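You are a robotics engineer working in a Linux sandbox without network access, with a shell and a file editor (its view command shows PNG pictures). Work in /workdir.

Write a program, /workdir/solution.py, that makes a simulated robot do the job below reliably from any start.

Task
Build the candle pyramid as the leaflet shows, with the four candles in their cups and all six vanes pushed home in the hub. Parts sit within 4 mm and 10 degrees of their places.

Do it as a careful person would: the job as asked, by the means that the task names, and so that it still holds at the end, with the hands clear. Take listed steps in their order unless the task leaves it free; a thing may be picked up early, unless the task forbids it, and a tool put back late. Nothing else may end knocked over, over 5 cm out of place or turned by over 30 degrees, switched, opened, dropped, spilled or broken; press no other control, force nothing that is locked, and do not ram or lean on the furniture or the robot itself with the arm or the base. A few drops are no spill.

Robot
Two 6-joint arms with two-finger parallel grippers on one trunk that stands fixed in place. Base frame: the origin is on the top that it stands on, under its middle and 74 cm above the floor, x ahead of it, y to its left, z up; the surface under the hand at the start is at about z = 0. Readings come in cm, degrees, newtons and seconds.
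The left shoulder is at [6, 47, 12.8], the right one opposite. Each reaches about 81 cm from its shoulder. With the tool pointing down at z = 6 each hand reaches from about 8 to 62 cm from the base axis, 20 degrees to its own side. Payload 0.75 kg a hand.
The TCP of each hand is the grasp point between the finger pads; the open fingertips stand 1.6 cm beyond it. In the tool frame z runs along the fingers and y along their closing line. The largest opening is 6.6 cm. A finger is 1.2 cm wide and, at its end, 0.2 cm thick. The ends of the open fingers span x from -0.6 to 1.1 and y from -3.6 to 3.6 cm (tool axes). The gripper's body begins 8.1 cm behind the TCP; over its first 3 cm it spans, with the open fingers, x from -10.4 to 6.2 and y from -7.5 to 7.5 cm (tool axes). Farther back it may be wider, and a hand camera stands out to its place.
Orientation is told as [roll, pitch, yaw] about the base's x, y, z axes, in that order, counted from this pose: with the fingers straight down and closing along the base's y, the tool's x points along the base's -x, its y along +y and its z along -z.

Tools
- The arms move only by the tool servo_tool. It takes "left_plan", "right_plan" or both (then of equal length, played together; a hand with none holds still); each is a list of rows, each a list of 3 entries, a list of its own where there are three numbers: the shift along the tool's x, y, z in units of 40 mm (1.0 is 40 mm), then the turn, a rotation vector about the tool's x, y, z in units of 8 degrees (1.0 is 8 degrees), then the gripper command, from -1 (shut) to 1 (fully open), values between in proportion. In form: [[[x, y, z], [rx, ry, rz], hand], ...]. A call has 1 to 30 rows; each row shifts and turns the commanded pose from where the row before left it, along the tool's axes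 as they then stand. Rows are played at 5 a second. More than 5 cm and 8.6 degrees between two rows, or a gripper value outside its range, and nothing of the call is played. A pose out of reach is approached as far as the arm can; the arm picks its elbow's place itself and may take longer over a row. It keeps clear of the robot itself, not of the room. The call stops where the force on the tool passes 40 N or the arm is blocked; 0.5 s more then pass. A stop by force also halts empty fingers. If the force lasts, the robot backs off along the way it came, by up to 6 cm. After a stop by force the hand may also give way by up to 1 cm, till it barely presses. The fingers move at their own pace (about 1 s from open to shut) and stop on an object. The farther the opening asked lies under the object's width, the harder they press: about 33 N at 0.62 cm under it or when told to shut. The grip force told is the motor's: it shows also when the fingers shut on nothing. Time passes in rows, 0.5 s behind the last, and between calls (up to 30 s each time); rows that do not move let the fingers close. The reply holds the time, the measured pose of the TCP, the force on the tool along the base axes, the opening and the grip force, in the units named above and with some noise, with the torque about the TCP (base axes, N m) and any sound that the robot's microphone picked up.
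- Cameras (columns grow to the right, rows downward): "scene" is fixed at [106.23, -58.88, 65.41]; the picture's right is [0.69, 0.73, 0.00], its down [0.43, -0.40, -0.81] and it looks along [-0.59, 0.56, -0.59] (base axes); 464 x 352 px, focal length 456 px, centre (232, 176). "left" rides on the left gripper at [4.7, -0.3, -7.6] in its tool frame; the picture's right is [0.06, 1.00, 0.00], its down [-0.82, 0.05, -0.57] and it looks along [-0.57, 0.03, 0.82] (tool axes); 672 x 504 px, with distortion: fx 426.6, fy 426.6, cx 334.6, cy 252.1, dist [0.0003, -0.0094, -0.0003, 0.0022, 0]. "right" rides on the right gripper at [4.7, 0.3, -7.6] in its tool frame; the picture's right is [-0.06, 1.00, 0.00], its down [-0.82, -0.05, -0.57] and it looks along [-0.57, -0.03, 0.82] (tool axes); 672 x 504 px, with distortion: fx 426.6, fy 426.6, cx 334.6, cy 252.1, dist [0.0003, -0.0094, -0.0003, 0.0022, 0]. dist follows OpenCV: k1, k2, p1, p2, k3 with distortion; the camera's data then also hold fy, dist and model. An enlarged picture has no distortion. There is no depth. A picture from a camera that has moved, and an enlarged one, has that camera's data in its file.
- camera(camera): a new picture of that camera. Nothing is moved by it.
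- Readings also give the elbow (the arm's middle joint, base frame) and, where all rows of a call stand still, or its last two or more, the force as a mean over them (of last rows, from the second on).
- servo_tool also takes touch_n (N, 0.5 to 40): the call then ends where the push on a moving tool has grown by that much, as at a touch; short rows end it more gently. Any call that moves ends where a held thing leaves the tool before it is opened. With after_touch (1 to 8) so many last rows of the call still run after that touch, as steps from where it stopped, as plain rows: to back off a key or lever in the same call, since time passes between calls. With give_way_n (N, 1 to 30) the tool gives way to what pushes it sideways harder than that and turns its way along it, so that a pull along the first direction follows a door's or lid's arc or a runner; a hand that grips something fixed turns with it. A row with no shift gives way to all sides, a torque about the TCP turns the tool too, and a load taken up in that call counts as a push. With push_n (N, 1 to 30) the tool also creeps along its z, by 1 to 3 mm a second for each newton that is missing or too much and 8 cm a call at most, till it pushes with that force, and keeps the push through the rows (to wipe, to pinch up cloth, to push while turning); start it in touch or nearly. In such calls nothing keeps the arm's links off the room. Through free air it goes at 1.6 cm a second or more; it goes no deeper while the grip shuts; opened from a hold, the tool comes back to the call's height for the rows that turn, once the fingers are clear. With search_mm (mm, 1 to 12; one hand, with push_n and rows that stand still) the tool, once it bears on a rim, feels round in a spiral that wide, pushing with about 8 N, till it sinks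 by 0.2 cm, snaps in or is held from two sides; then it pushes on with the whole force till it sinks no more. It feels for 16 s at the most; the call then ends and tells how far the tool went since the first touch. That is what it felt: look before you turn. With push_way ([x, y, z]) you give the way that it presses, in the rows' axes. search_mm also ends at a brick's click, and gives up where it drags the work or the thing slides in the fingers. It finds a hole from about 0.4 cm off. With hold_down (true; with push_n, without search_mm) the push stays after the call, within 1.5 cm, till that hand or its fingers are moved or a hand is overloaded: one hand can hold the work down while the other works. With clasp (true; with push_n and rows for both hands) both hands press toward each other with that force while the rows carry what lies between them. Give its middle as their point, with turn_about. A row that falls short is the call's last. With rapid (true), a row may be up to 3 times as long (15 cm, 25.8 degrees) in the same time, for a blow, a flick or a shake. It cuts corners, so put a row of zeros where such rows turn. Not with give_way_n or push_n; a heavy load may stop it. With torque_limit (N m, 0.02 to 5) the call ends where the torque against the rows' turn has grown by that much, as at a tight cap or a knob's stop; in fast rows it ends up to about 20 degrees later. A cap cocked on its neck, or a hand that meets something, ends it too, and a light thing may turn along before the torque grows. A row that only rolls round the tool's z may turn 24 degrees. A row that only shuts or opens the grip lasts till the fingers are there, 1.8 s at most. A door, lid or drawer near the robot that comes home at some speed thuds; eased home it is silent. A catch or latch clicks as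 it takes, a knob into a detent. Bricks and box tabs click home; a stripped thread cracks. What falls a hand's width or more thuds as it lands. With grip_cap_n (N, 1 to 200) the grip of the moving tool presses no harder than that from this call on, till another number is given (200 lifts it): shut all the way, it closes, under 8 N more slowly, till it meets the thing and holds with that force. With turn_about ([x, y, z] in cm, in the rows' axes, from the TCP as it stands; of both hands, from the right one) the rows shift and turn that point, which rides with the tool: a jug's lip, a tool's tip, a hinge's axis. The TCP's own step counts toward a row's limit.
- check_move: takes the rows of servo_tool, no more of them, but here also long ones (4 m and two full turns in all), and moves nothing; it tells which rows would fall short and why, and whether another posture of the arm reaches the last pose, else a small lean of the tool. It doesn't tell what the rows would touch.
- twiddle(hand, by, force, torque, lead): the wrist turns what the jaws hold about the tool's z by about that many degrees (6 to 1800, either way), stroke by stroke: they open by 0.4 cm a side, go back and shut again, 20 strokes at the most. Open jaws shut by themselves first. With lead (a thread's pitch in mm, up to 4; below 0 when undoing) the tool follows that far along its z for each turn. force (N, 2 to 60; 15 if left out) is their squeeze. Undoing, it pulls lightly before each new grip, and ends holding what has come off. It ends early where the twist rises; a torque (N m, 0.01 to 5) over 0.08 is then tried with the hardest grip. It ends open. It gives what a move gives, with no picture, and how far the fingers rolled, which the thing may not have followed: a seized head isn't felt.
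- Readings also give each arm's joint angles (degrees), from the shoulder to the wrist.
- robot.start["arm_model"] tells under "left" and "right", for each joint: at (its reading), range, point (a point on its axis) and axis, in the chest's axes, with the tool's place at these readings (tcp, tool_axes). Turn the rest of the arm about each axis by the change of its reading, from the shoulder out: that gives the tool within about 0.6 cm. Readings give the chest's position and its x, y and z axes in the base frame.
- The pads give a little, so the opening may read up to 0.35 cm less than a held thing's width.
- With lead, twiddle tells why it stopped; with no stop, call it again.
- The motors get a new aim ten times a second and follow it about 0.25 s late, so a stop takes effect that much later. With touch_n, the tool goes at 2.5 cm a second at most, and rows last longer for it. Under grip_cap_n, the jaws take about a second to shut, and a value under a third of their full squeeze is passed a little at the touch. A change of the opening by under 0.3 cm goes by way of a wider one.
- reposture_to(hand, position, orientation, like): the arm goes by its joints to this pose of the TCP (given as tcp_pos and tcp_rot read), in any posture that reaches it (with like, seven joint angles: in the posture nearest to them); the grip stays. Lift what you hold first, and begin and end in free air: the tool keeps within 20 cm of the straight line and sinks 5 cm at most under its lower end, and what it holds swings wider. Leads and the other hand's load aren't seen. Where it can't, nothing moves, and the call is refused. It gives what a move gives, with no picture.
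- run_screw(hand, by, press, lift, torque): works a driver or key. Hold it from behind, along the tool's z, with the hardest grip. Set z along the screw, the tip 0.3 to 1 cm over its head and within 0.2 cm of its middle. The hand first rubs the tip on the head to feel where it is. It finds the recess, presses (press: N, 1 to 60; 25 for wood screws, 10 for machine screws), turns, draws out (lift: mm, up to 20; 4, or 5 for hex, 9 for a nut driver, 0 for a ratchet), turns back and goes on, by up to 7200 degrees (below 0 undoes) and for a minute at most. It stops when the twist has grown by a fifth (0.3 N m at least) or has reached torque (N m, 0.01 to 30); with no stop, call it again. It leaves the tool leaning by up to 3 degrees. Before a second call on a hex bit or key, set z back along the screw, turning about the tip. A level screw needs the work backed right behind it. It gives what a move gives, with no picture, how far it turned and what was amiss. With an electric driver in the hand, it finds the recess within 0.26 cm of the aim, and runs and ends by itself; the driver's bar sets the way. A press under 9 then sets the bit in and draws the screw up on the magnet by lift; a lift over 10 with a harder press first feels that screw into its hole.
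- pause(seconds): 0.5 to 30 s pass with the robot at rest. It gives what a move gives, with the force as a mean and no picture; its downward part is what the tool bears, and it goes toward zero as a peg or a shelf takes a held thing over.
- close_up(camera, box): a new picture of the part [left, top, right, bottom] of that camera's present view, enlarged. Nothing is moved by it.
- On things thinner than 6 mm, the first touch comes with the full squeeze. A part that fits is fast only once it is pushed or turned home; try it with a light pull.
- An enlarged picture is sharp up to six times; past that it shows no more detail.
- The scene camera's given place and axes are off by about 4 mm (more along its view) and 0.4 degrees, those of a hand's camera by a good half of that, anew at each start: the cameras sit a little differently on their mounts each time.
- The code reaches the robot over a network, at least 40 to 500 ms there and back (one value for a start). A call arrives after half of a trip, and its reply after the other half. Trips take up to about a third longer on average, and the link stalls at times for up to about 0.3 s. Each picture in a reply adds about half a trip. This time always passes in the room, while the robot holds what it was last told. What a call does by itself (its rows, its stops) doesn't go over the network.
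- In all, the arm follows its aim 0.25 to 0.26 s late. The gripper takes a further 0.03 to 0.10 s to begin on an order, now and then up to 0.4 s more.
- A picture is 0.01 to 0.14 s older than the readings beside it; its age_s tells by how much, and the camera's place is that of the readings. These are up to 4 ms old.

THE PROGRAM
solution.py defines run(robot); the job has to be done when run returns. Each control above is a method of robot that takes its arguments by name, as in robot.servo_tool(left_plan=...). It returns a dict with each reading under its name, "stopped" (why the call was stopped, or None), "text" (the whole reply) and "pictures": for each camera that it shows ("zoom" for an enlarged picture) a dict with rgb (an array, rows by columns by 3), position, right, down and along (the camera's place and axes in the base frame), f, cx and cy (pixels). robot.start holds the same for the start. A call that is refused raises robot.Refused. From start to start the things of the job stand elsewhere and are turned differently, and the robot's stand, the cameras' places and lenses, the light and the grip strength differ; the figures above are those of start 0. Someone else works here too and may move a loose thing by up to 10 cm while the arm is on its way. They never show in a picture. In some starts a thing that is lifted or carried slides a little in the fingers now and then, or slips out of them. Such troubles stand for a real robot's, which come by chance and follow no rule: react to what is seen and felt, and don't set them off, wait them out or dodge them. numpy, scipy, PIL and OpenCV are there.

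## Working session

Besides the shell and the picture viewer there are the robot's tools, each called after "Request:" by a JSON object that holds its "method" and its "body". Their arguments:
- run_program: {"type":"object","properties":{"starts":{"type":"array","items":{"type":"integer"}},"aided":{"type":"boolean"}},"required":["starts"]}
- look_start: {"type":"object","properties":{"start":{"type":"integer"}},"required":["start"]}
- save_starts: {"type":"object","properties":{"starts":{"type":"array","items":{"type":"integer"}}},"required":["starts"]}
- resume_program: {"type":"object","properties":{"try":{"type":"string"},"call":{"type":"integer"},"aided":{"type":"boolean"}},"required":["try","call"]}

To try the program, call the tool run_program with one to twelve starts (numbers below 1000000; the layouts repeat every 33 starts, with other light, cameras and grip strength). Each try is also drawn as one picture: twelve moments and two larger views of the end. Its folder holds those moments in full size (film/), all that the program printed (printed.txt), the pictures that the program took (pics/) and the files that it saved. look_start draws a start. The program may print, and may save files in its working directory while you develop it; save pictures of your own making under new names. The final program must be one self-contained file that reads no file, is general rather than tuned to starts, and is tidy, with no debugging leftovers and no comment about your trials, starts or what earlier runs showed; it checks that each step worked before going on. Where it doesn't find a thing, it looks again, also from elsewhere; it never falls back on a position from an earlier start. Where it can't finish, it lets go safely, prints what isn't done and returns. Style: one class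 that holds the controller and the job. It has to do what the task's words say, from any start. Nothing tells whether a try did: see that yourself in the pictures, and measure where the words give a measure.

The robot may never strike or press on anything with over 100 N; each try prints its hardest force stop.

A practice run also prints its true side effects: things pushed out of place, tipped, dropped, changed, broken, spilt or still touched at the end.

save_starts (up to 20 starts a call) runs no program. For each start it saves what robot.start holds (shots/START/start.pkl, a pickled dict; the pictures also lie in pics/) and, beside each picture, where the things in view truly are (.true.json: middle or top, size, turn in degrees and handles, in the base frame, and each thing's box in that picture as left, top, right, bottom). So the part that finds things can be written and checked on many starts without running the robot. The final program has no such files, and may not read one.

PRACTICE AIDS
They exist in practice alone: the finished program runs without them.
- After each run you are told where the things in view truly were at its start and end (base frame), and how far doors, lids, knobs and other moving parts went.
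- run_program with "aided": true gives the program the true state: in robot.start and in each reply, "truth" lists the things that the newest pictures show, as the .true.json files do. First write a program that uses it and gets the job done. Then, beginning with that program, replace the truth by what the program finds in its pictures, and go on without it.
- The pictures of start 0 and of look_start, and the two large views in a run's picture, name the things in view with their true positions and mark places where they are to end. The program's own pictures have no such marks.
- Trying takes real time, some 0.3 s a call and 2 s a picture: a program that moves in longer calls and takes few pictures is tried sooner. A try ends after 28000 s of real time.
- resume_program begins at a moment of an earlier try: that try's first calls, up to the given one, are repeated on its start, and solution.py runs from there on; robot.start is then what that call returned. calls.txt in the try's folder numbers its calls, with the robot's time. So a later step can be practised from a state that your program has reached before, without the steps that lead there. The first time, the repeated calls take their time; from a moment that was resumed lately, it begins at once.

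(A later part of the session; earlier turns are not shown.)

```bash
cd /workdir; cat src/d_state.py src/e_look.py
```

```text
# ---------------------------------------------------------------- the controller and the job

PLAY = spread(.04, .15)  # what the model of an arm leaves unexplained
BACK_OFF = 4.5  # from how far the open hand comes straight at a part
DETOUR = 4.  # the cost of putting a part down and taking it again
LIFTS = np.array([(0, -7, 3, 0, 4, 0), (0, -16, 6, 0, 10, 0), (0, -30, 12, 0, 15, 0), (0, -35, 35, 0, 0, 0)])


class Trouble(Exception):
    """A step did not work."""


class PyramidBuilder:
    """Keeps track of every body with a Kalman filter, plans and makes the moves, and does the job's steps.

    The bodies form a tree. Each has a pose in its parent's axes and six errors in the filter: shift and turn in
    its own axes, or, for an arm, the offsets of its joint readings."""

    def __init__(self, robot):
        self.robot, self.random = robot, np.random.default_rng(0)
        self.bodies, self.doubt = [], np.zeros((0, 0))
        self.scene = self.add_camera('scene', None, np.eye(4), spread((.3, .3, .6), .4))
        self.left, self.right = self.arms = [self.add_arm(name, side) for name, side in (('left', 1), ('right', -1))]
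        self.board = self.add_body('board', None, shift(54), spread((3, 5, .03), (.03, .03, 1.5)), board_model())
        self.stand = self.add_body('stand', None, shift(30.5), spread((2, 4, .1), (.2, 1, 4)), stand_model())
        self.parts = []
        for sort in KINDS:
            for _ in range(sort.count):
                self.parts.append(self.add_body(sort.name, self.board, np.eye(4), PLAY, sort.model, sort))
        self.read(robot.start)

    # ------------------------------------------------------------ where everything is

    def add_body(self, name, parent, local, doubt, model=None, sort=None):
        size = len(self.doubt)
        body = Record(name=name, parent=parent, local=local, model=model, kind=sort, known=sort is None, arm=None,
                      seat=None,
                      columns=slice(size, size + 6))
        self.bodies.append(body)
        self.doubt = np.pad(self.doubt, (0, 6))
        self.doubt[size:, size:] = doubt
        return body

    def add_camera(self, name, parent, carrier, doubt):
        picture = self.robot.start['pictures'][name]
        camera = self.add_body(name, parent, inverse(carrier) @ picture_pose(picture), doubt)
        camera.lens = make_view(picture)
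        return camera

    def add_arm(self, name, side):
        start = self.robot.start
        arm = Record(name=name, side=side, offsets=np.zeros(6), q=read_joints(start, name), opening=6.6,
                     held=None, bias=np.zeros(6), adrift=True,
                     shoulder=np.add(start['chest position'], start['arm_model'][name]['point'][1]))
        arm.base = self.add_body('base', None, np.eye(4), spread(.3, .4))
        arm.flange = self.add_body('flange', arm.base, np.eye(4), np.diag(np.radians([1.5, 1, 1, 3, 3, 4]) ** 2))
        arm.flange.arm = arm
        arm.hand = self.add_body('hand', arm.flange, np.eye(4), PLAY)
        arm.camera = self.add_camera(name, arm.hand, read_pose(start, name), spread((.15, .15, .5), .25))
        return arm

    def place(self, body):
        """A body's pose in the base frame."""
        return np.eye(4) if body is None else self.place(body.parent) @ body.local

    def relative(self, body, other):
        """A body's pose in another's axes."""
        return inverse(self.place(other)) @ self.place(body)

    def rates(self, body):
        """How a body moves in the base frame with each of the filter's errors."""
        rates = np.zeros((6, len(self.doubt)))
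        while body is not None:
            arm = body.arm
            own = joint_twists(joint_frames(arm.shoulder, arm.q + arm.offsets)) if arm else twists(body.local)
            rates[:, body.columns] = twists(self.place(body.parent)) @ own
            body = body.parent
        return rates

    def relative_rates(self, body, other):
        return twists(inverse(self.place(body))) @ (self.rates(body) - self.rates(other))

    def put(self, body, parent, local, doubt):
        """Forgets what was known of a body, and takes it to be here."""
        body.parent, body.local, body.known = parent, local, True
        self.doubt[body.columns] = self.doubt[:, body.columns] = 0
        self.doubt[body.columns, body.columns] = doubt

    def attach(self, body, parent):
        """From now on a body moves with this parent."""
        change = np.eye(len(self.doubt))
        change[body.columns] = self.relative_rates(body, parent)
        self.doubt = change @ self.doubt @ change.T
        body.local, body.parent = self.relative(body, parent), parent

    def loosen(self, body, doubt):
        self.doubt[body.columns, body.columns] += doubt

    def correct(self, gain, step, certainty):
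        """Takes in a measurement that is told in units of its own prior spread."""
        self.doubt -= gain @ (np.eye(len(step)) - np.linalg.inv(np.eye(len(step)) + certainty)) @ gain.T
        self.doubt = (self.doubt + self.doubt.T) / 2
        errors = gain @ step
        for body in self.bodies:
            if body.arm:
                body.arm.offsets += np.degrees(errors[body.columns])
                body.local = tool_pose(body.arm.shoulder, body.arm.q + body.arm.offsets)
            else:
                body.local = body.local @ nudge(errors[body.columns])

    def assume(self, body, other, weights, misses, noise):
        """Takes in that some weighted sums of a body's shift and turn against another are these misses."""
        rates = weights @ self.relative_rates(body, other)
        root = np.linalg.cholesky(rates @ self.doubt @ rates.T + 1e-10 * np.eye(len(misses)))
        scaled = root / np.reshape(noise, (-1, 1))
        certainty = scaled.T @ scaled
        step = np.linalg.solve(certainty + np.eye(len(misses)), scaled.T @ (np.asarray(misses) / noise))
        self.correct(np.linalg.solve(root, rates @ self.doubt).T, step, certainty)

    def read(self, reply):
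        """Takes in a reply's readings. The tool's pose is told more finely than the joints, so both are used."""
        self.reply = reply
        for arm in self.arms:
            q = read_joints(reply, arm.name)
            frames = joint_frames(arm.shoulder, q)
            weights = np.r_[np.full(3, 100.), np.full(3, 1300.)]
            rates = weights[:, None] * (twists(inverse(frames[-1])) @ joint_twists(frames))
            misses = weights * offset(frames[-1], read_pose(reply, arm.name))
            self.set_joints(arm, q + np.degrees(np.linalg.solve(rates.T @ rates + 1700. ** 2 * np.eye(6), rates.T @ misses)))
            arm.gap = max(round(float(reply[arm.name + '_finger_gap']), 2), 0.)
            arm.hand.model = fingers_model(arm.gap)
        return reply

    def set_joints(self, arm, q):
        """Puts an arm into a posture; what was learnt of its play fades with the change."""
        kept, columns = np.exp(-norm(q - arm.q) / 25), arm.hand.columns
        self.doubt[columns] *= kept
        self.doubt[:, columns] *= kept
        self.loosen(arm.hand, PLAY * (1 - kept ** 2))
        arm.hand.local = nudge(kept * offset(np.eye(4), arm.hand.local))
        arm.q, arm.flange.local = q, tool_pose(arm.shoulder, q + arm.offsets)

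    def arm_solids(self, arm, q=None):
        """An arm's links and gripper as they are, or in another posture."""
        frames = [arm.base.local @ T for T in joint_frames(arm.shoulder, (arm.q if q is None else q) + arm.offsets)]
        return [(UPPER_ARM_MODEL, frames[1]), (FOREARM_MODEL, frames[3]),
                (gripper_model(round(arm.gap, 1)), frames[6] @ arm.hand.local)]

    def other(self, arm):
        return self.left if arm is self.right else self.right

    def solids(self, without=()):
        """The models and poses of all that is known, but for some bodies or arms."""
        things = [body for body in [self.board, self.stand] + self.parts if body.known and body not in without]
        return ([(body.model, self.place(body)) for body in things]
                + [solid for arm in self.arms if arm not in without for solid in self.arm_solids(arm)])

    # ------------------------------------------------------------ looking

    def picture(self, camera, points=None):
        """A new view, enlarged round some points where that shows them better."""
        lens, zoom = camera.lens, 1
        if points is not None:
            points = carry(inverse(self.place(camera)), points)
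            pixels = project(lens, points)
            low, high = np.clip((pixels.min(0), pixels.max(0)), 0, lens.size)
            zoom = min(6., (lens.size / (high - low + 1)).min(), FINEST * np.median(points[:, 2]) / lens.f)
        if zoom > 1.3:
            half = lens.size / zoom / 2
            middle = np.clip((low + high) / 2, half, lens.size - half)
            reply = self.robot.close_up(camera=camera.name, box=np.r_[middle - half, middle + half].tolist())
        else:
            reply = self.robot.camera(camera=camera.name)
        view = make_view(reply['pictures']['zoom' if zoom > 1.3 else camera.name])
        self.find_cast(view, camera)
        return view

    def find_cast(self, view, camera):
        """Tells a picture's colour cast from the board."""
        eye = inverse(self.place(camera))
        grid = np.stack(np.meshgrid(np.arange(-15, 16, 1.5), np.arange(-39, 40, 1.5), BOARD_TOP + .05), -1).reshape(-1, 3)
        points = carry(eye @ self.place(self.board), grid)
        points = points[inside(view, project(view, points)) & (points[:, 2] > 3)]
        points = points[::len(points) // 200 + 1]
        if len(points) > 30:
            points = points[~hidden(points, gather_slices([(model, eye @ T) for model, T in self.solids()]))]
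        if len(points) > 30:
            columns, rows = project(view, points).astype(int).T
            camera.lens.cast = np.median(tints(cv2.blur(view.rgb, (3, 3))[rows, columns]), 1) - BOARD_TINTS
        view.cast = camera.lens.cast

    def panorama(self):
        """The scene camera's view, put together from enlarged pictures where it shows the work place."""
        wide, zoom = self.picture(self.scene), 3
        view = enlarged(wide, zoom)
        grid = np.stack(np.meshgrid(np.arange(-24, 23, 2), np.arange(-46, 47, 2), (0, 6)), -1).reshape(-1, 3)
        pixels = project(wide, carry(self.relative(self.board, self.scene), grid))
        tile = wide.size / (zoom + 1)
        for corner in tile * [(i, j) for i in range(zoom + 1) for j in range(zoom + 1)]:
            if ((pixels > corner) & (pixels < corner + tile)).all(1).sum() > 8:
                reply = self.robot.close_up(camera='scene', box=np.r_[corner, corner + tile].tolist())
                paste(view, make_view(reply['pictures']['zoom']))
        return view

    def hiders(self, camera, model, without):
        """A function that gives the slices that may hide a model, for each pose of it in the camera's axes."""
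        eye = inverse(self.place(camera))
        others = [(other, eye @ T) for other, T in self.solids(without)]
        spheres = np.array([carry(T, other.middle) for other, T in others]), np.array([m.radius for m, _ in others])

        def slices(T):
            middle = carry(T, model.middle)
            along = np.clip(spheres[0] @ unit(middle), 0, norm(middle))
            near = norm(spheres[0] - along[:, None] * unit(middle), axis=1) < spheres[1] + model.radius
            return gather_slices([(model, T)] + [solid for solid, close in zip(others, near) if close])
        return slices

    def try_fit(self, view, camera, body, group=None, slack=0.):
        """Fits a body to a view, within what the filter and some slack leave open; take_fit accepts the result.

        With a group of bodies, these are fitted in its stead, as one thing that goes with it."""
        model = joined([(member.model, self.relative(member, body)) for member in group]) if group else body.model
        rates, T = self.relative_rates(body, camera), self.relative(body, camera)
        slices = self.hiders(camera, model, (group or [body]) + [arm for arm in self.arms if body is arm.hand])
        edges = edge_points(view, model, T, slices(T), 80)
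        if edges is None:
            return None
        doubt = self.doubt.copy()
        doubt[body.columns, body.columns] += slack
        root = np.linalg.cholesky(rates @ doubt @ rates.T + fit_noise(view, edges.local, T) * (60 if group else 1))
        result = fit(view, model, T, root, slices, self.random)
        if result:
            result.body, result.slack, result.gain = body, slack, np.linalg.solve(root, rates @ doubt).T
        return result

    def take_fit(self, result):
        self.loosen(result.body, result.slack)
        self.correct(result.gain, result.z, result.certainty)

    def slack(self, body):
        """How a part may have moved unnoticed: in the fingers, in its seat, or on what it lies on."""
        if body.parent.name == 'hand':
            frame, doubt = inverse(body.local) @ shift(.3, 0, 1), spread((.3, .06, .3), (2, 6, 2))
        elif body.seat:
            frame, doubt = inverse(self.place(body)) @ self.home(body.seat), spread(.2, (2.5, 2.5, 8))
        else:
            frame = inverse(self.place(body)) @ shift(*carry(self.place(body), body.model.middle))
            doubt = spread((.4, .4, .08), (1.5, 1.5, 4))
        return twists(frame) @ doubt @ twists(frame).T

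    def track(self, view, camera, body):
        """Follows a body in a view, with more and more slack if it fits badly where it should be.

        True: seen; False: not there; None: this view cannot tell."""
        best = self.try_fit(view, camera, body)
        if best is None or best.length < 2.5 or (best.share < .3 and best.sway > 8):
            return None
        for scale in (1, 6) if body.kind and best.share > .25 and best.length > 5 else ():
            if best.score < .82 or norm(best.z) > 4:
                result = self.try_fit(view, camera, body, slack=scale * self.slack(body))
                gained = result and result.score - best.score + .03 * max(norm(best.z) - 3, 0)
                if result and result.length > .75 * best.length and result.score > .7 and gained > .07:
                    best = result
        if best.score < .64:
            return False if best.share > .3 else None
        self.take_fit(best)
        return True

    def look(self, camera, bodies, points=None):
        """Takes a picture of some bodies, or of these points of them, and follows them in it."""
        if points is None:
            points = np.concatenate([carry(self.place(body), body.model.corners) for body in bodies])
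        view = self.picture(camera, np.concatenate([points + way for way in (*np.eye(3), *-np.eye(3))]))
        return [self.track(view, camera, body) for body in bodies]

    def overlaps(self, body, T):
        """Whether a part with this pose in the board's axes would be where a known one is."""
        dots = carry(self.place(self.board) @ T, body.model.dots[::4])
        return any((distances(boxes([(other.model, self.place(other))]), dots) < .7).mean() > .4
                   for other in self.parts if other.known and other is not body)

    def unexplained(self, view, camera, sort, region):
        """Lines of sight (board's axes) to patches in a kind's colour that no known thing accounts for."""
        board = self.relative(self.board, camera)
        corners = carry(board, region)
        distance = np.median(np.maximum(corners[:, 2], 10))
        part = window(view, project(view, corners), 0, min(1, 7 * distance / view.f))
        if part is None:
            return []
        spots = colour_spots(part, sort.material, sort.mark_size * part.f / distance)
        eye, rays = inverse(board)[:3, 3], sight_lines(part, spots) @ board[:3, :3]
        spots = eye + rays * ((BOARD_TOP + 1.5 - eye[2]) / np.minimum(rays[:, 2], -.05))[:, None]
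        wanted = ((spots[:, :2] > region.min(0)[:2]) & (spots[:, :2] < region.max(0)[:2])).all(1)
        known = [(body.model, self.relative(body, camera)) for body in self.parts + [self.stand] if body.known]
        wanted[wanted] = ~hidden(carry(board, spots + 2.5 * rays)[wanted], gather_slices(known))
        return unit(distinct(spots[wanted], 1, sort.mark_size, 24) - eye) if wanted.any() else []

    def guesses(self, view, camera, sort, ray, tumbled):
        """The best rough poses (board's axes) of a part whose mark is on a line of sight, with their scores."""
        board = self.relative(self.board, camera)
        eye = inverse(board)[:3, 3]
        spot = carry(board, eye + ray * (BOARD_TOP + 1.5 - eye[2]) / ray[2])
        scale = min(1., 11 * spot[2] / view.f)
        part = window(view, project(view, spot[None]), (2 * sort.model.radius + 2) * view.f / spot[2], scale)
        if part is None:
            return []

        def rate(rotations):
            poses = [board @ T for R in rotations for T in resting_poses(sort, eye, ray, R)]
            rated = [rough_score(part, sort.model, T) for T in poses]
            return sorted([(score, inverse(board) @ T) for score, T in rated], key=lambda pair: -pair[0])

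        if not tumbled:
            step = np.clip(110 / sort.model.radius, 12, 20)
            return rate([turn(EZ, a) @ R for R in sort.rests for a in np.arange(0, sort.period, step)])[:4]
        rotations = [turn(EZ, a) @ turn(EY, np.degrees(np.arccos(b))) @ turn(EZ, c)
                     for a, b, c in self.random.uniform((0, -1, 0), (360, 1, 360), (2000, 3))]
        rated = rate([R for R in rotations if can_lie(sort.model, R)][:500])
        for count, angle in ((16, 13), (8, 7)):
            rated = rate([turn(self.random.normal(size=3), angle * (k > 0)) @ T[:3, :3]
                          for _, T in rated[:count] for k in range(16)])
        return rated[:4]

    def try_place(self, view, camera, body, T, free, wide=False):
        """Fits a part from a rough pose in the board's axes, flat on what it lies on or free to tilt."""
        doubt = spread((.7, .7, .5), (13, 13, 10)) if free else spread((.6, .6, .03), (.3, .3, 7))
        if wide:
            along = T[:2, :3] @ np.cov(body.model.corners.T) @ T[:2, :3].T
            doubt[:2, :2] += .12 * along
        axes = twists(inverse(T) @ shift(*carry(T, body.model.middle)))
        self.put(body, self.board, T, axes @ doubt @ axes.T)
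        result = self.try_fit(view, camera, body)
        body.known = False
        if result and result.share > .25 and can_lie(body.model, self.relative(camera, self.board) @ result.pose):
            eye = self.relative(camera, self.board)
            result.place, result.free = eye @ result.pose, free or abs(T[2, :3]).max() < .99
            if not free:
                ray = result.place[:3, 3] - eye[:3, 3]
                yaw = np.degrees(rotation_vector(result.place @ inverse(T))[2])
                result.place = pose(turn(EZ, yaw) @ T[:3, :3], eye[:3, 3] + ray * (T[2, 3] - eye[2, 3]) / ray[2])
            return result

    def polish(self, view, camera, body, T, free):
        """Fits a part again and again from a rough pose, in the end free to tilt if that fits clearly better."""
        best = self.try_place(view, camera, body, T, free, wide=True)
        for free in (free, True, True, True):
            if not best or best.score < .42:
                break
            T = best.place.copy()
            if free:
                T[:3, 3] = grounded(body.model, T, self.relative(camera, self.board)[:3, 3])
            result = self.try_place(view, camera, body, T, free)
            if result and result.score > best.score + (.05 if free and not best.free else -.01):
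                best = result
            elif free:
                break
        return best

    def adopt(self, view, camera, sort, results, least):
        """Takes the best fits that do not overlap for missing parts of a kind."""
        for result in sorted(filter(None, results), key=lambda result: -result.score):
            body = next(iter(self.missing(sort)), None)
            if body and result.score > least and not self.overlaps(body, result.place):
                result = self.try_place(view, camera, body, result.place, result.free)
                if result and result.score > least - .06:
                    body.known = True
                    self.take_fit(result)
                    LOG(body.name, 'adopt', result.free, round(result.score, 2)) if result.free or result.score < .84 else 0

    def missing(self, sort):
        return [body for body in self.parts if body.kind is sort and not body.known]

    def search(self, view, camera, sort, region, thorough=True):
        """Looks for the missing parts of a kind in a region that is given in the board's axes."""
        results = []
        for tumbled, least in ((False, .8), (True, .68))[:1 + thorough]:
            missing = self.missing(sort)
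            if missing:
                rays = self.unexplained(view, camera, sort, region)[:6 if tumbled else None]
                guesses = [guess for ray in rays for guess in self.guesses(view, camera, sort, ray, tumbled)]
                guesses = sorted(guesses, key=lambda guess: -guess[0])[:3 * len(missing) + 6]
                results += [self.polish(view, camera, missing[0], T, tumbled) for _, T in guesses]
                self.adopt(view, camera, sort, results, least)

    def survey(self):
        """Finds the board, the leaflet's stand and the parts in the scene camera's pictures."""
        view = self.panorama()
        small = window(view, np.array([(0, 0), view.size]), 0, .5)
        stores = joined([(sort.model, T) for sort in KINDS for T in STORES.get(sort.name, [])])
        for body, model in ((self.board, stores), (self.board, self.board.model), (self.stand, self.stand.model)):
            kept, body.model = body.model, model
            result = self.try_fit(view if model is stores else small, self.scene, body)
            body.model = kept
            self.take_fit(result)
            self.loosen(body, spread((.3, .3, 0), (0, 0, .3)))
        self.find_cast(view, self.scene)
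        for sort in KINDS:
            results = [self.try_place(view, self.scene, self.missing(sort)[0], T, False) for T in STORES.get(sort.name, [])]
            self.adopt(view, self.scene, sort, results, .58)
        for thorough in (False, True):
            for sort in KINDS:
                self.search(view, self.scene, sort, WORK_PLACE, thorough)
```

```bash
cd /workdir; cat src/f_plan.py src/g_move.py
```

```text
    # ------------------------------------------------------------ planning

    def postures(self, arm, T):
        """The joint readings at which the hand truly has this pose, or each of these."""
        return joint_angles(arm.shoulder, inverse(arm.base.local) @ T @ inverse(arm.hand.local)) - arm.offsets

    def hand_pose(self, arm, q):
        return arm.base.local @ tool_pose(arm.shoulder, q + arm.offsets) @ arm.hand.local

    def obstacles(self, without=(), extra=()):
        """The boxes round the table and all that is known, but for some bodies or arms."""
        return boxes([(TABLE_MODEL, self.place(self.board)), *self.solids(without), *extra])

    def spaces(self, arm, q, gap, bounds):
        """How far from the boxes the hand's points are in a posture; the links' space counts as the palm's."""
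        frames = joint_frames(arm.shoulder, q + arm.offsets)
        points = carry(arm.base.local @ frames[-1] @ arm.hand.local, hand_points(gap))
        fingers = 2 * len(FINGER_POINTS)
        spaces = np.r_[distances(bounds, points[:fingers], 3), distances(bounds, points[fingers:], 3.5)]
        links = np.concatenate([carry(frames[1], UPPER_ARM_POINTS), carry(frames[3], FOREARM_POINTS)])
        spaces[-1] = min(spaces[-1], distances(bounds, carry(arm.base.local, links), 8).min() - LINK_RADIUS)
        return spaces

    def clearance(self, arm, q, gap, bounds, load=None):
        """The least room to spare round an arm in a posture; load gives points of a thing in its hand."""
        room = (self.spaces(arm, q, gap, bounds) - HAND_ROOM).min()
        return room if load is None else min(room, distances(bounds, carry(self.hand_pose(arm, q), load), 3).min())

    def route(self, arm, goal):
        """A few postures that lead to the goal on straight lines in the joints, clear of everything and, away
        from both ends, above whatever may lie on the board."""
        bounds, gap = self.obstacles([arm, arm.held]), max(arm.gap, arm.opening)
        load = arm.held and carry(arm.held.local, outline_points(arm.held.model))
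        lows = np.concatenate([hand_points(gap)[::7], load if arm.held else np.zeros((1, 3))])
        hands = [self.hand_pose(arm, q) for q in (arm.q, goal)]
        rooms = [self.clearance(arm, q, gap, bounds, load) for q in (arm.q, goal)]

        def allowed(q):
            hand = self.hand_pose(arm, q)
            aways = [norm(carry(hand, lows)[:, :2] - carry(end, lows)[:, :2], axis=1).max() for end in hands]
            height = min(9.5, *(carry(end, lows)[:, 2].min() - .5 + .45 * max(away - 3, 0) for end, away in zip(hands, aways)))
            room = min(1.8, *(min(r - .1, .7 * r) + .15 * away for r, away in zip(rooms, aways)))
            return carry(hand, lows)[:, 2].min() > height and self.clearance(arm, q, gap, bounds, load) > room

        def free(a, b):
            count = int(travel(b - a) / 2) + 1
            return all(allowed(a + (b - a) * k / count) for k in sorted(range(1, count + 1), key=lambda k: k % 5))

        seeds = [arm.q, goal, (arm.q + goal) / 2]
        nodes = seeds[:2] + [q + lift for q in seeds for lift in LIFTS]
        for _ in range(4):
            nodes[2:] = np.clip(nodes[2:], JOINT_LOW, JOINT_HIGH)
            queue, paths = [(0., 0., 0, 0)], {}
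            while queue:
                _, length, node, before = heapq.heappop(queue)
                if node in paths or (node and not free(nodes[before], nodes[node])):
                    continue
                paths[node] = paths.get(before, []) + [nodes[node]]
                if node == 1:
                    return paths[1][1:]
                for k, q in enumerate(nodes):
                    longer = length + travel(q - nodes[node]) + 6
                    heapq.heappush(queue, (longer + travel(goal - q), longer, k, node))
            nodes += [seeds[k % 3] + self.random.normal((0, -12, 10, 0, 5, 0), (10, 12, 15, 15, 15, 20)) for k in range(18)]
        raise Trouble(f'the {arm.name} arm finds no clear way')

    def station(self, body, parent, places, way, costs=0., seat=False):
        """Where a part may be taken or left: its possible poses in a parent's axes, with their costs, and the
        way (base frame) along which it leaves or arrives."""
        return Record(body=body, parent=parent, places=places, poses=self.place(parent) @ places, way=np.array(way, float),
                      costs=np.broadcast_to(costs, len(places)), seat=seat, bounds=self.obstacles([body, *self.arms]),
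                      options={})

    def roughly_clear(self, hands, bounds):
        """Which of many hand poses are worth a closer check."""
        clear = np.ones(len(hands), bool)
        for *middle, radius in HAND_BALLS[::-1]:
            points = hands[clear, :3, :3] @ middle + hands[clear, :3, 3]
            clear[clear] = distances(bounds, points, radius + .1) > radius if len(points) else False
        return clear

    def options(self, arm, station, tools):
        """The costs of having the hand at each tool pose of a part at each pose of a station, room aside."""
        if (arm, id(tools)) not in station.options:
            wrists = (tools @ (0, 0, -HAND_LENGTH, 1)) @ station.poses[:, :3].transpose(0, 2, 1)
            near = (norm(wrists - arm.shoulder, axis=2) < 62) & (wrists[..., 2] > 4)
            ks, gs = np.nonzero(near)
            hands = station.poses[ks] @ tools[gs]
            keep = np.isfinite(strain(self.postures(arm, hands)))
            keep[keep] = self.roughly_clear(hands[keep], station.bounds)
            stops = hands[keep], hands[keep] @ shift(z=-BACK_OFF), shift(*station.way) @ hands[keep]
            postures = np.array([self.postures(arm, T) for T in stops])
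            strains, smooth = strain(postures), np.abs(postures - postures[0]).max((0, 2), initial=0) < 65
            costs = np.full(near.shape, np.inf)
            costs[ks[keep], gs[keep]] = np.where(smooth, (strains.max(0) + strains[0]) / 2, np.inf)
            station.options[arm, id(tools)] = Record(costs=costs + station.costs[:, None], checked=set(), tools=tools)
        return station.options[arm, id(tools)]

    def cramp(self, arm, station, T, grips, grip, hand):
        """The cost of what little room a hand has that comes to a part at T and goes the station's way."""
        own, ease, gap = boxes([(station.body.model, T)]), np.inf, grips.gaps[grip]
        for back in (0, 1.2, 2.6, BACK_OFF):
            U = hand @ shift(z=-back)
            ease = min(ease, 2 * (distances(own, carry(U, hand_points(gap)), 2) / HAND_ROOM).min())
            if ease < grips.least:
                return np.inf
            ease = min(ease, (self.spaces(arm, self.postures(arm, U), gap, station.bounds) / HAND_ROOM).min())
        for part in np.linspace(1, 0, int(norm(station.way) / 2) + 2, endpoint=False):
            if ease < grips.least:
                return np.inf
            q = self.postures(arm, shift(*station.way * part) @ hand)
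            ease = min(ease, (self.spaces(arm, q, grips.widths[grip], station.bounds) / HAND_ROOM).min())
        turned = hand @ inverse(grips.held[grip])
        if norm(turned - T) > .01:
            points = carry(turned, outline_points(station.body.model))
            points[:, 2] = np.maximum(points[:, 2], BOARD_TOP + .6)
            ease = min(ease, distances(station.bounds, points).min() * 8)
        return 4 * max(1 - ease / 4.5, 0) ** 2 if ease >= grips.least else np.inf

    def easiest(self, arm, station, grips, tools, grip, limit):
        """The cheapest of a station's poses for a grip, with its cost; the room is checked only as far as needed."""
        options = self.options(arm, station, tools)
        costs = options.costs[:, grip]
        while True:
            k = costs.argmin()
            if costs[k] >= limit or (k, grip) in options.checked:
                return k, costs[k]
            costs[k] += self.cramp(arm, station, station.poses[k], grips, grip, station.poses[k] @ tools[grip])
            options.checked.add((k, grip))

    def plan_carry(self, start, goal, limit=np.inf):
        """The best way for one hand to bring a part from one station to another, if one costs less than limit."""
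        grips, plan = start.body.kind.grips, None
        for arm in self.arms:
            takes = self.options(arm, start, grips.poses).costs.min(0) + grips.costs
            if takes.min() >= limit:
                continue
            puts = self.options(arm, goal, grips.held).costs.min(0) + np.where(grips.seats | (not goal.seat), 0, np.inf)
            for grip in np.argsort(takes + puts):
                if takes[grip] + puts[grip] >= limit:
                    break
                i, take = self.easiest(arm, start, grips, grips.poses, grip, limit - puts[grip] - grips.costs[grip])
                take += grips.costs[grip]
                if take + puts[grip] < limit:
                    k, put = self.easiest(arm, goal, grips, grips.held, grip, limit - take)
                    if take + put < limit:
                        limit = take + put
                        plan = Record(arm=arm, start=start, first=i, goal=goal, last=k, grip=grip, cost=limit)
        return plan

    def rests(self, body):
        """Free places on the board where a part can be put down for the time being, those for both hands first."""
        sort = body.kind
        bounds = boxes([(other.model, self.relative(other, self.board)) for other in self.parts + [self.stand]
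                        if other.known and other is not body])
        found = []
        for x in np.arange(-13, 12, 4):
            for y in np.arange(-32, 33, 4):
                spot = carry(self.place(self.board), (x, y, 0))
                far = max(norm(spot - arm.shoulder) for arm in self.arms)
                for yaw in np.arange(0, min(sort.period, 180), 30):
                    R = turn(EZ, yaw) @ sort.rests[0]
                    T = pose(R, (x, y, BOARD_TOP + ((sort.model.middle - sort.model.corners) @ R[2]).max()) - R @ sort.model.middle)
                    points = carry(T, outline_points(sort.model))
                    room = distances(bounds, points).min()
                    if room > 1.8 and (np.abs(points[:, :2]) < (15.5, 39)).all() and (points[:, 1] > -17).all():
                        found.append((max(far - 66, 0) + 1.5 * (5 - room), len(found), T))
        return [T for *_, T in sorted(found)]

    def plan_job(self, start, goal):
        """The first move that brings a part toward its seat: straight there, or to a place for a better grip."""
        body = start.body
        plan = self.plan_carry(start, goal, 14.)
        limit = plan.cost - DETOUR if plan else 25.
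        for count, T in enumerate(self.rests(body)[:150]):
            if limit < 1.5 or (plan and count > 12 * (limit > 4) + 3):
                break
            rest = self.station(body, self.board, T @ body.kind.alike, (0, 0, 3))
            second = self.plan_carry(rest, goal, limit)
            first = second and self.plan_carry(start, rest, limit - second.cost)
            if first:
                plan, limit = first, first.cost + second.cost - .3
                plan.then = second
        return plan

    # ------------------------------------------------------------ moving

    def rows(self, arm, aims):
        """The servo's rows that take an arm's command through these postures."""
        rows = []
        for q in aims:
            whole = offset(*tool_pose(arm.shoulder, np.array([arm.aim, q])))
            count = int(max(norm(whole[:3]) / 4.2, np.degrees(norm(whole[3:])) / 7.5)) + 1
            poses = tool_pose(arm.shoulder, np.linspace(arm.aim, q, count + 1))
            for step in map(offset, poses, poses[1:]):
                rows.append([(step[:3] / 4).tolist(), (np.degrees(step[3:]) / 8).tolist(), 2 * arm.opening / WIDEST - 1])
            arm.aim = q
        return rows

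    def play(self, aims, **options):
        """Commands one arm or both through their postures."""
        plans = {arm: self.rows(arm, aims[arm]) for arm in aims}
        count = max(map(len, plans.values()))
        for arm, rows in plans.items():
            rows += self.rows(arm, [arm.aim] * (count - len(rows)))
        for first in range(0, count, 30):
            reply = self.read(self.robot.servo_tool(
                **{arm.name + '_plan': rows[first:first + 30] for arm, rows in plans.items()}, **options))
            if reply['stopped']:
                for arm in plans:
                    arm.aim, arm.adrift = self.neutral(arm), True
                raise Trouble(f'a move was stopped: {reply["stopped"]}')

    def neutral(self, arm):
        """The command under which an arm stays where it is without pushing."""
        return arm.q - lag(arm.q, 0) - arm.bias

    def anchor(self, arm):
        """Sends an arm to where it is, so that its command is known exactly again."""
        arm.aim, arm.adrift = self.neutral(arm), False
        T = tool_pose(arm.shoulder, arm.aim)
        self.read(self.robot.reposture_to(hand=arm.name, position=T[:3, 3].tolist(), orientation=told_turn(T),
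                                          like=self.reply[arm.name + '_joint angles']))

    def follow(self, arm, postures, free=True):
        """Takes the joints through some postures; each is commanded ahead by its sag and its friction."""
        aims, reached, way = [], arm.q, np.zeros(6)
        for q in postures:
            moves = np.abs(q - reached) > .06
            way, reached = np.where(moves, np.sign(q - reached), way), np.where(moves, q, reached)
            aims.append(q - lag(q, way) - arm.bias)
        self.play({arm: aims})
        if free:
            arm.bias += .15 * (arm.q - reached)

    def go(self, arm, goal):
        """Takes an arm to a posture by a clear way; the other arm is parked if it is too near."""
        if not np.isfinite(goal).all():
            raise Trouble(f'the {arm.name} arm cannot reach that far')
        if arm.adrift:
            self.anchor(arm)
        path, postures = [arm.q] + self.route(arm, goal), []
        for a, b in zip(path, path[1:]):
            steps = np.linspace(0, 1, int(travel(b - a) / 2.7) + 4)[1:, None]
            postures += list(a + (b - a) * (steps - .12 * np.sin(2 * np.pi * steps)))
        self.follow(arm, postures)

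    def slide(self, arm, T, step=.8, free=True):
        """Takes the hand to a pose on a straight line."""
        start = self.place(arm.hand)
        whole = offset(start, T)
        parts = np.linspace(0, 1, int(max(norm(whole[:3]), 12 * norm(whole[3:])) / step) + 2)[1:]
        postures = self.postures(arm, np.array([start @ nudge(whole * part) for part in parts]))
        if not (np.abs(np.diff(postures, axis=0, prepend=[arm.q])) < 25).all():
            raise Trouble(f'the {arm.name} arm cannot go straight there')
        self.follow(arm, postures, free)

    def settle(self, arm, T, points, within):
        """Takes the hand to a pose, till these of its points are no farther off than within."""
        for _ in range(4):
            if norm(carry(self.place(arm.hand), points) - carry(T, points), axis=1).max() < within:
                break
            self.slide(arm, T)

    def press(self, pushes):
        """Lets hands bear on what they touch, each with a force through a point, and eases off again."""
        aims = {}
        for arm, (force, point) in pushes.items():
            torques = np.r_[force, cross(point, force)] @ joint_twists(joint_frames(arm.shoulder, arm.q)) / 100
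            lead = np.degrees(torques / STIFFNESS)
            full = arm.q - arm.bias - lag(arm.q, np.clip(lead / FRICTION, -1, 1)) + lead
            aims[arm] = [*np.linspace(arm.aim, full, 6)[1:], full]
        self.play(aims)
        self.play({arm: np.linspace(arm.aim, self.neutral(arm), 4)[1:] for arm in pushes})

    def set_fingers(self, arm, opening, force=200):
        arm.opening = opening
        self.play({arm: [arm.aim]}, grip_cap_n=force)

    def park(self, arm):
        goal = self.postures(arm, pose(aim(-20 * arm.side, 80), (28, 36 * arm.side, 30)))
        if travel(goal - arm.q) > 4:
            self.go(arm, goal)

    def reach(self, arm, poses):
        """Takes the hand to the first of some poses that it is going to work at, with the other arm out of the way."""
        other, postures = self.other(arm), self.postures(arm, np.array(poses))
        bounds = boxes(self.arm_solids(other))
        if np.isfinite(postures).all() and min(self.spaces(arm, q, WIDEST, bounds).min() for q in postures) < 3:
            self.park(other)
        self.go(arm, postures[0])

    def viewpoints(self, arm, spots, subjects, doubt, way=EZ):
        """Postures in which an arm's camera shows some spots, the best first: those with a free view that leaves
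        the least of a doubt about their place across a way."""
        middle, eye = spots.mean(0), arm.camera.local[:3, 3]
        spots = np.concatenate([spots + 1.2 * side for side in (*np.eye(3), *-np.eye(3))])
        hands = np.array([pose(aim(azimuth, slope + 17), middle - aim(azimuth, slope)[:, 2] * distance) @ shift(*-eye)
                          for azimuth in range(-135, 136, 15) for slope in (10, 22, 35, 50) for distance in (27, 34, 42)])
        postures = self.postures(arm, hands)
        solids, bounds = self.solids([arm, *subjects]), self.obstacles([arm])
        across, rated = np.eye(3) - np.outer(way, way), []
        for q, hand, cost in zip(postures, hands, strain(postures)):
            if cost < 3 and hand[2, 3] > 12:
                place = carry(hand, eye)
                ray = unit(middle - place)
                shown = 1 - hidden(spots - place, gather_slices([(model, shift(*-place) @ T) for model, T in solids])).mean()
                left = np.linalg.inv(np.linalg.inv(doubt) + shown ** 2 * (np.eye(3) - .99 * np.outer(ray, ray)) / .025 ** 2)
                rated.append((np.sqrt(np.trace(across @ left)) * 50 + 3 * (1 - shown) + cost / 3 + travel(q - arm.q) / 80, q))
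        for _, q in sorted(rated, key=lambda pair: pair[0]):
            if self.spaces(arm, q, WIDEST, bounds).min() >= 3:
                yield q
```

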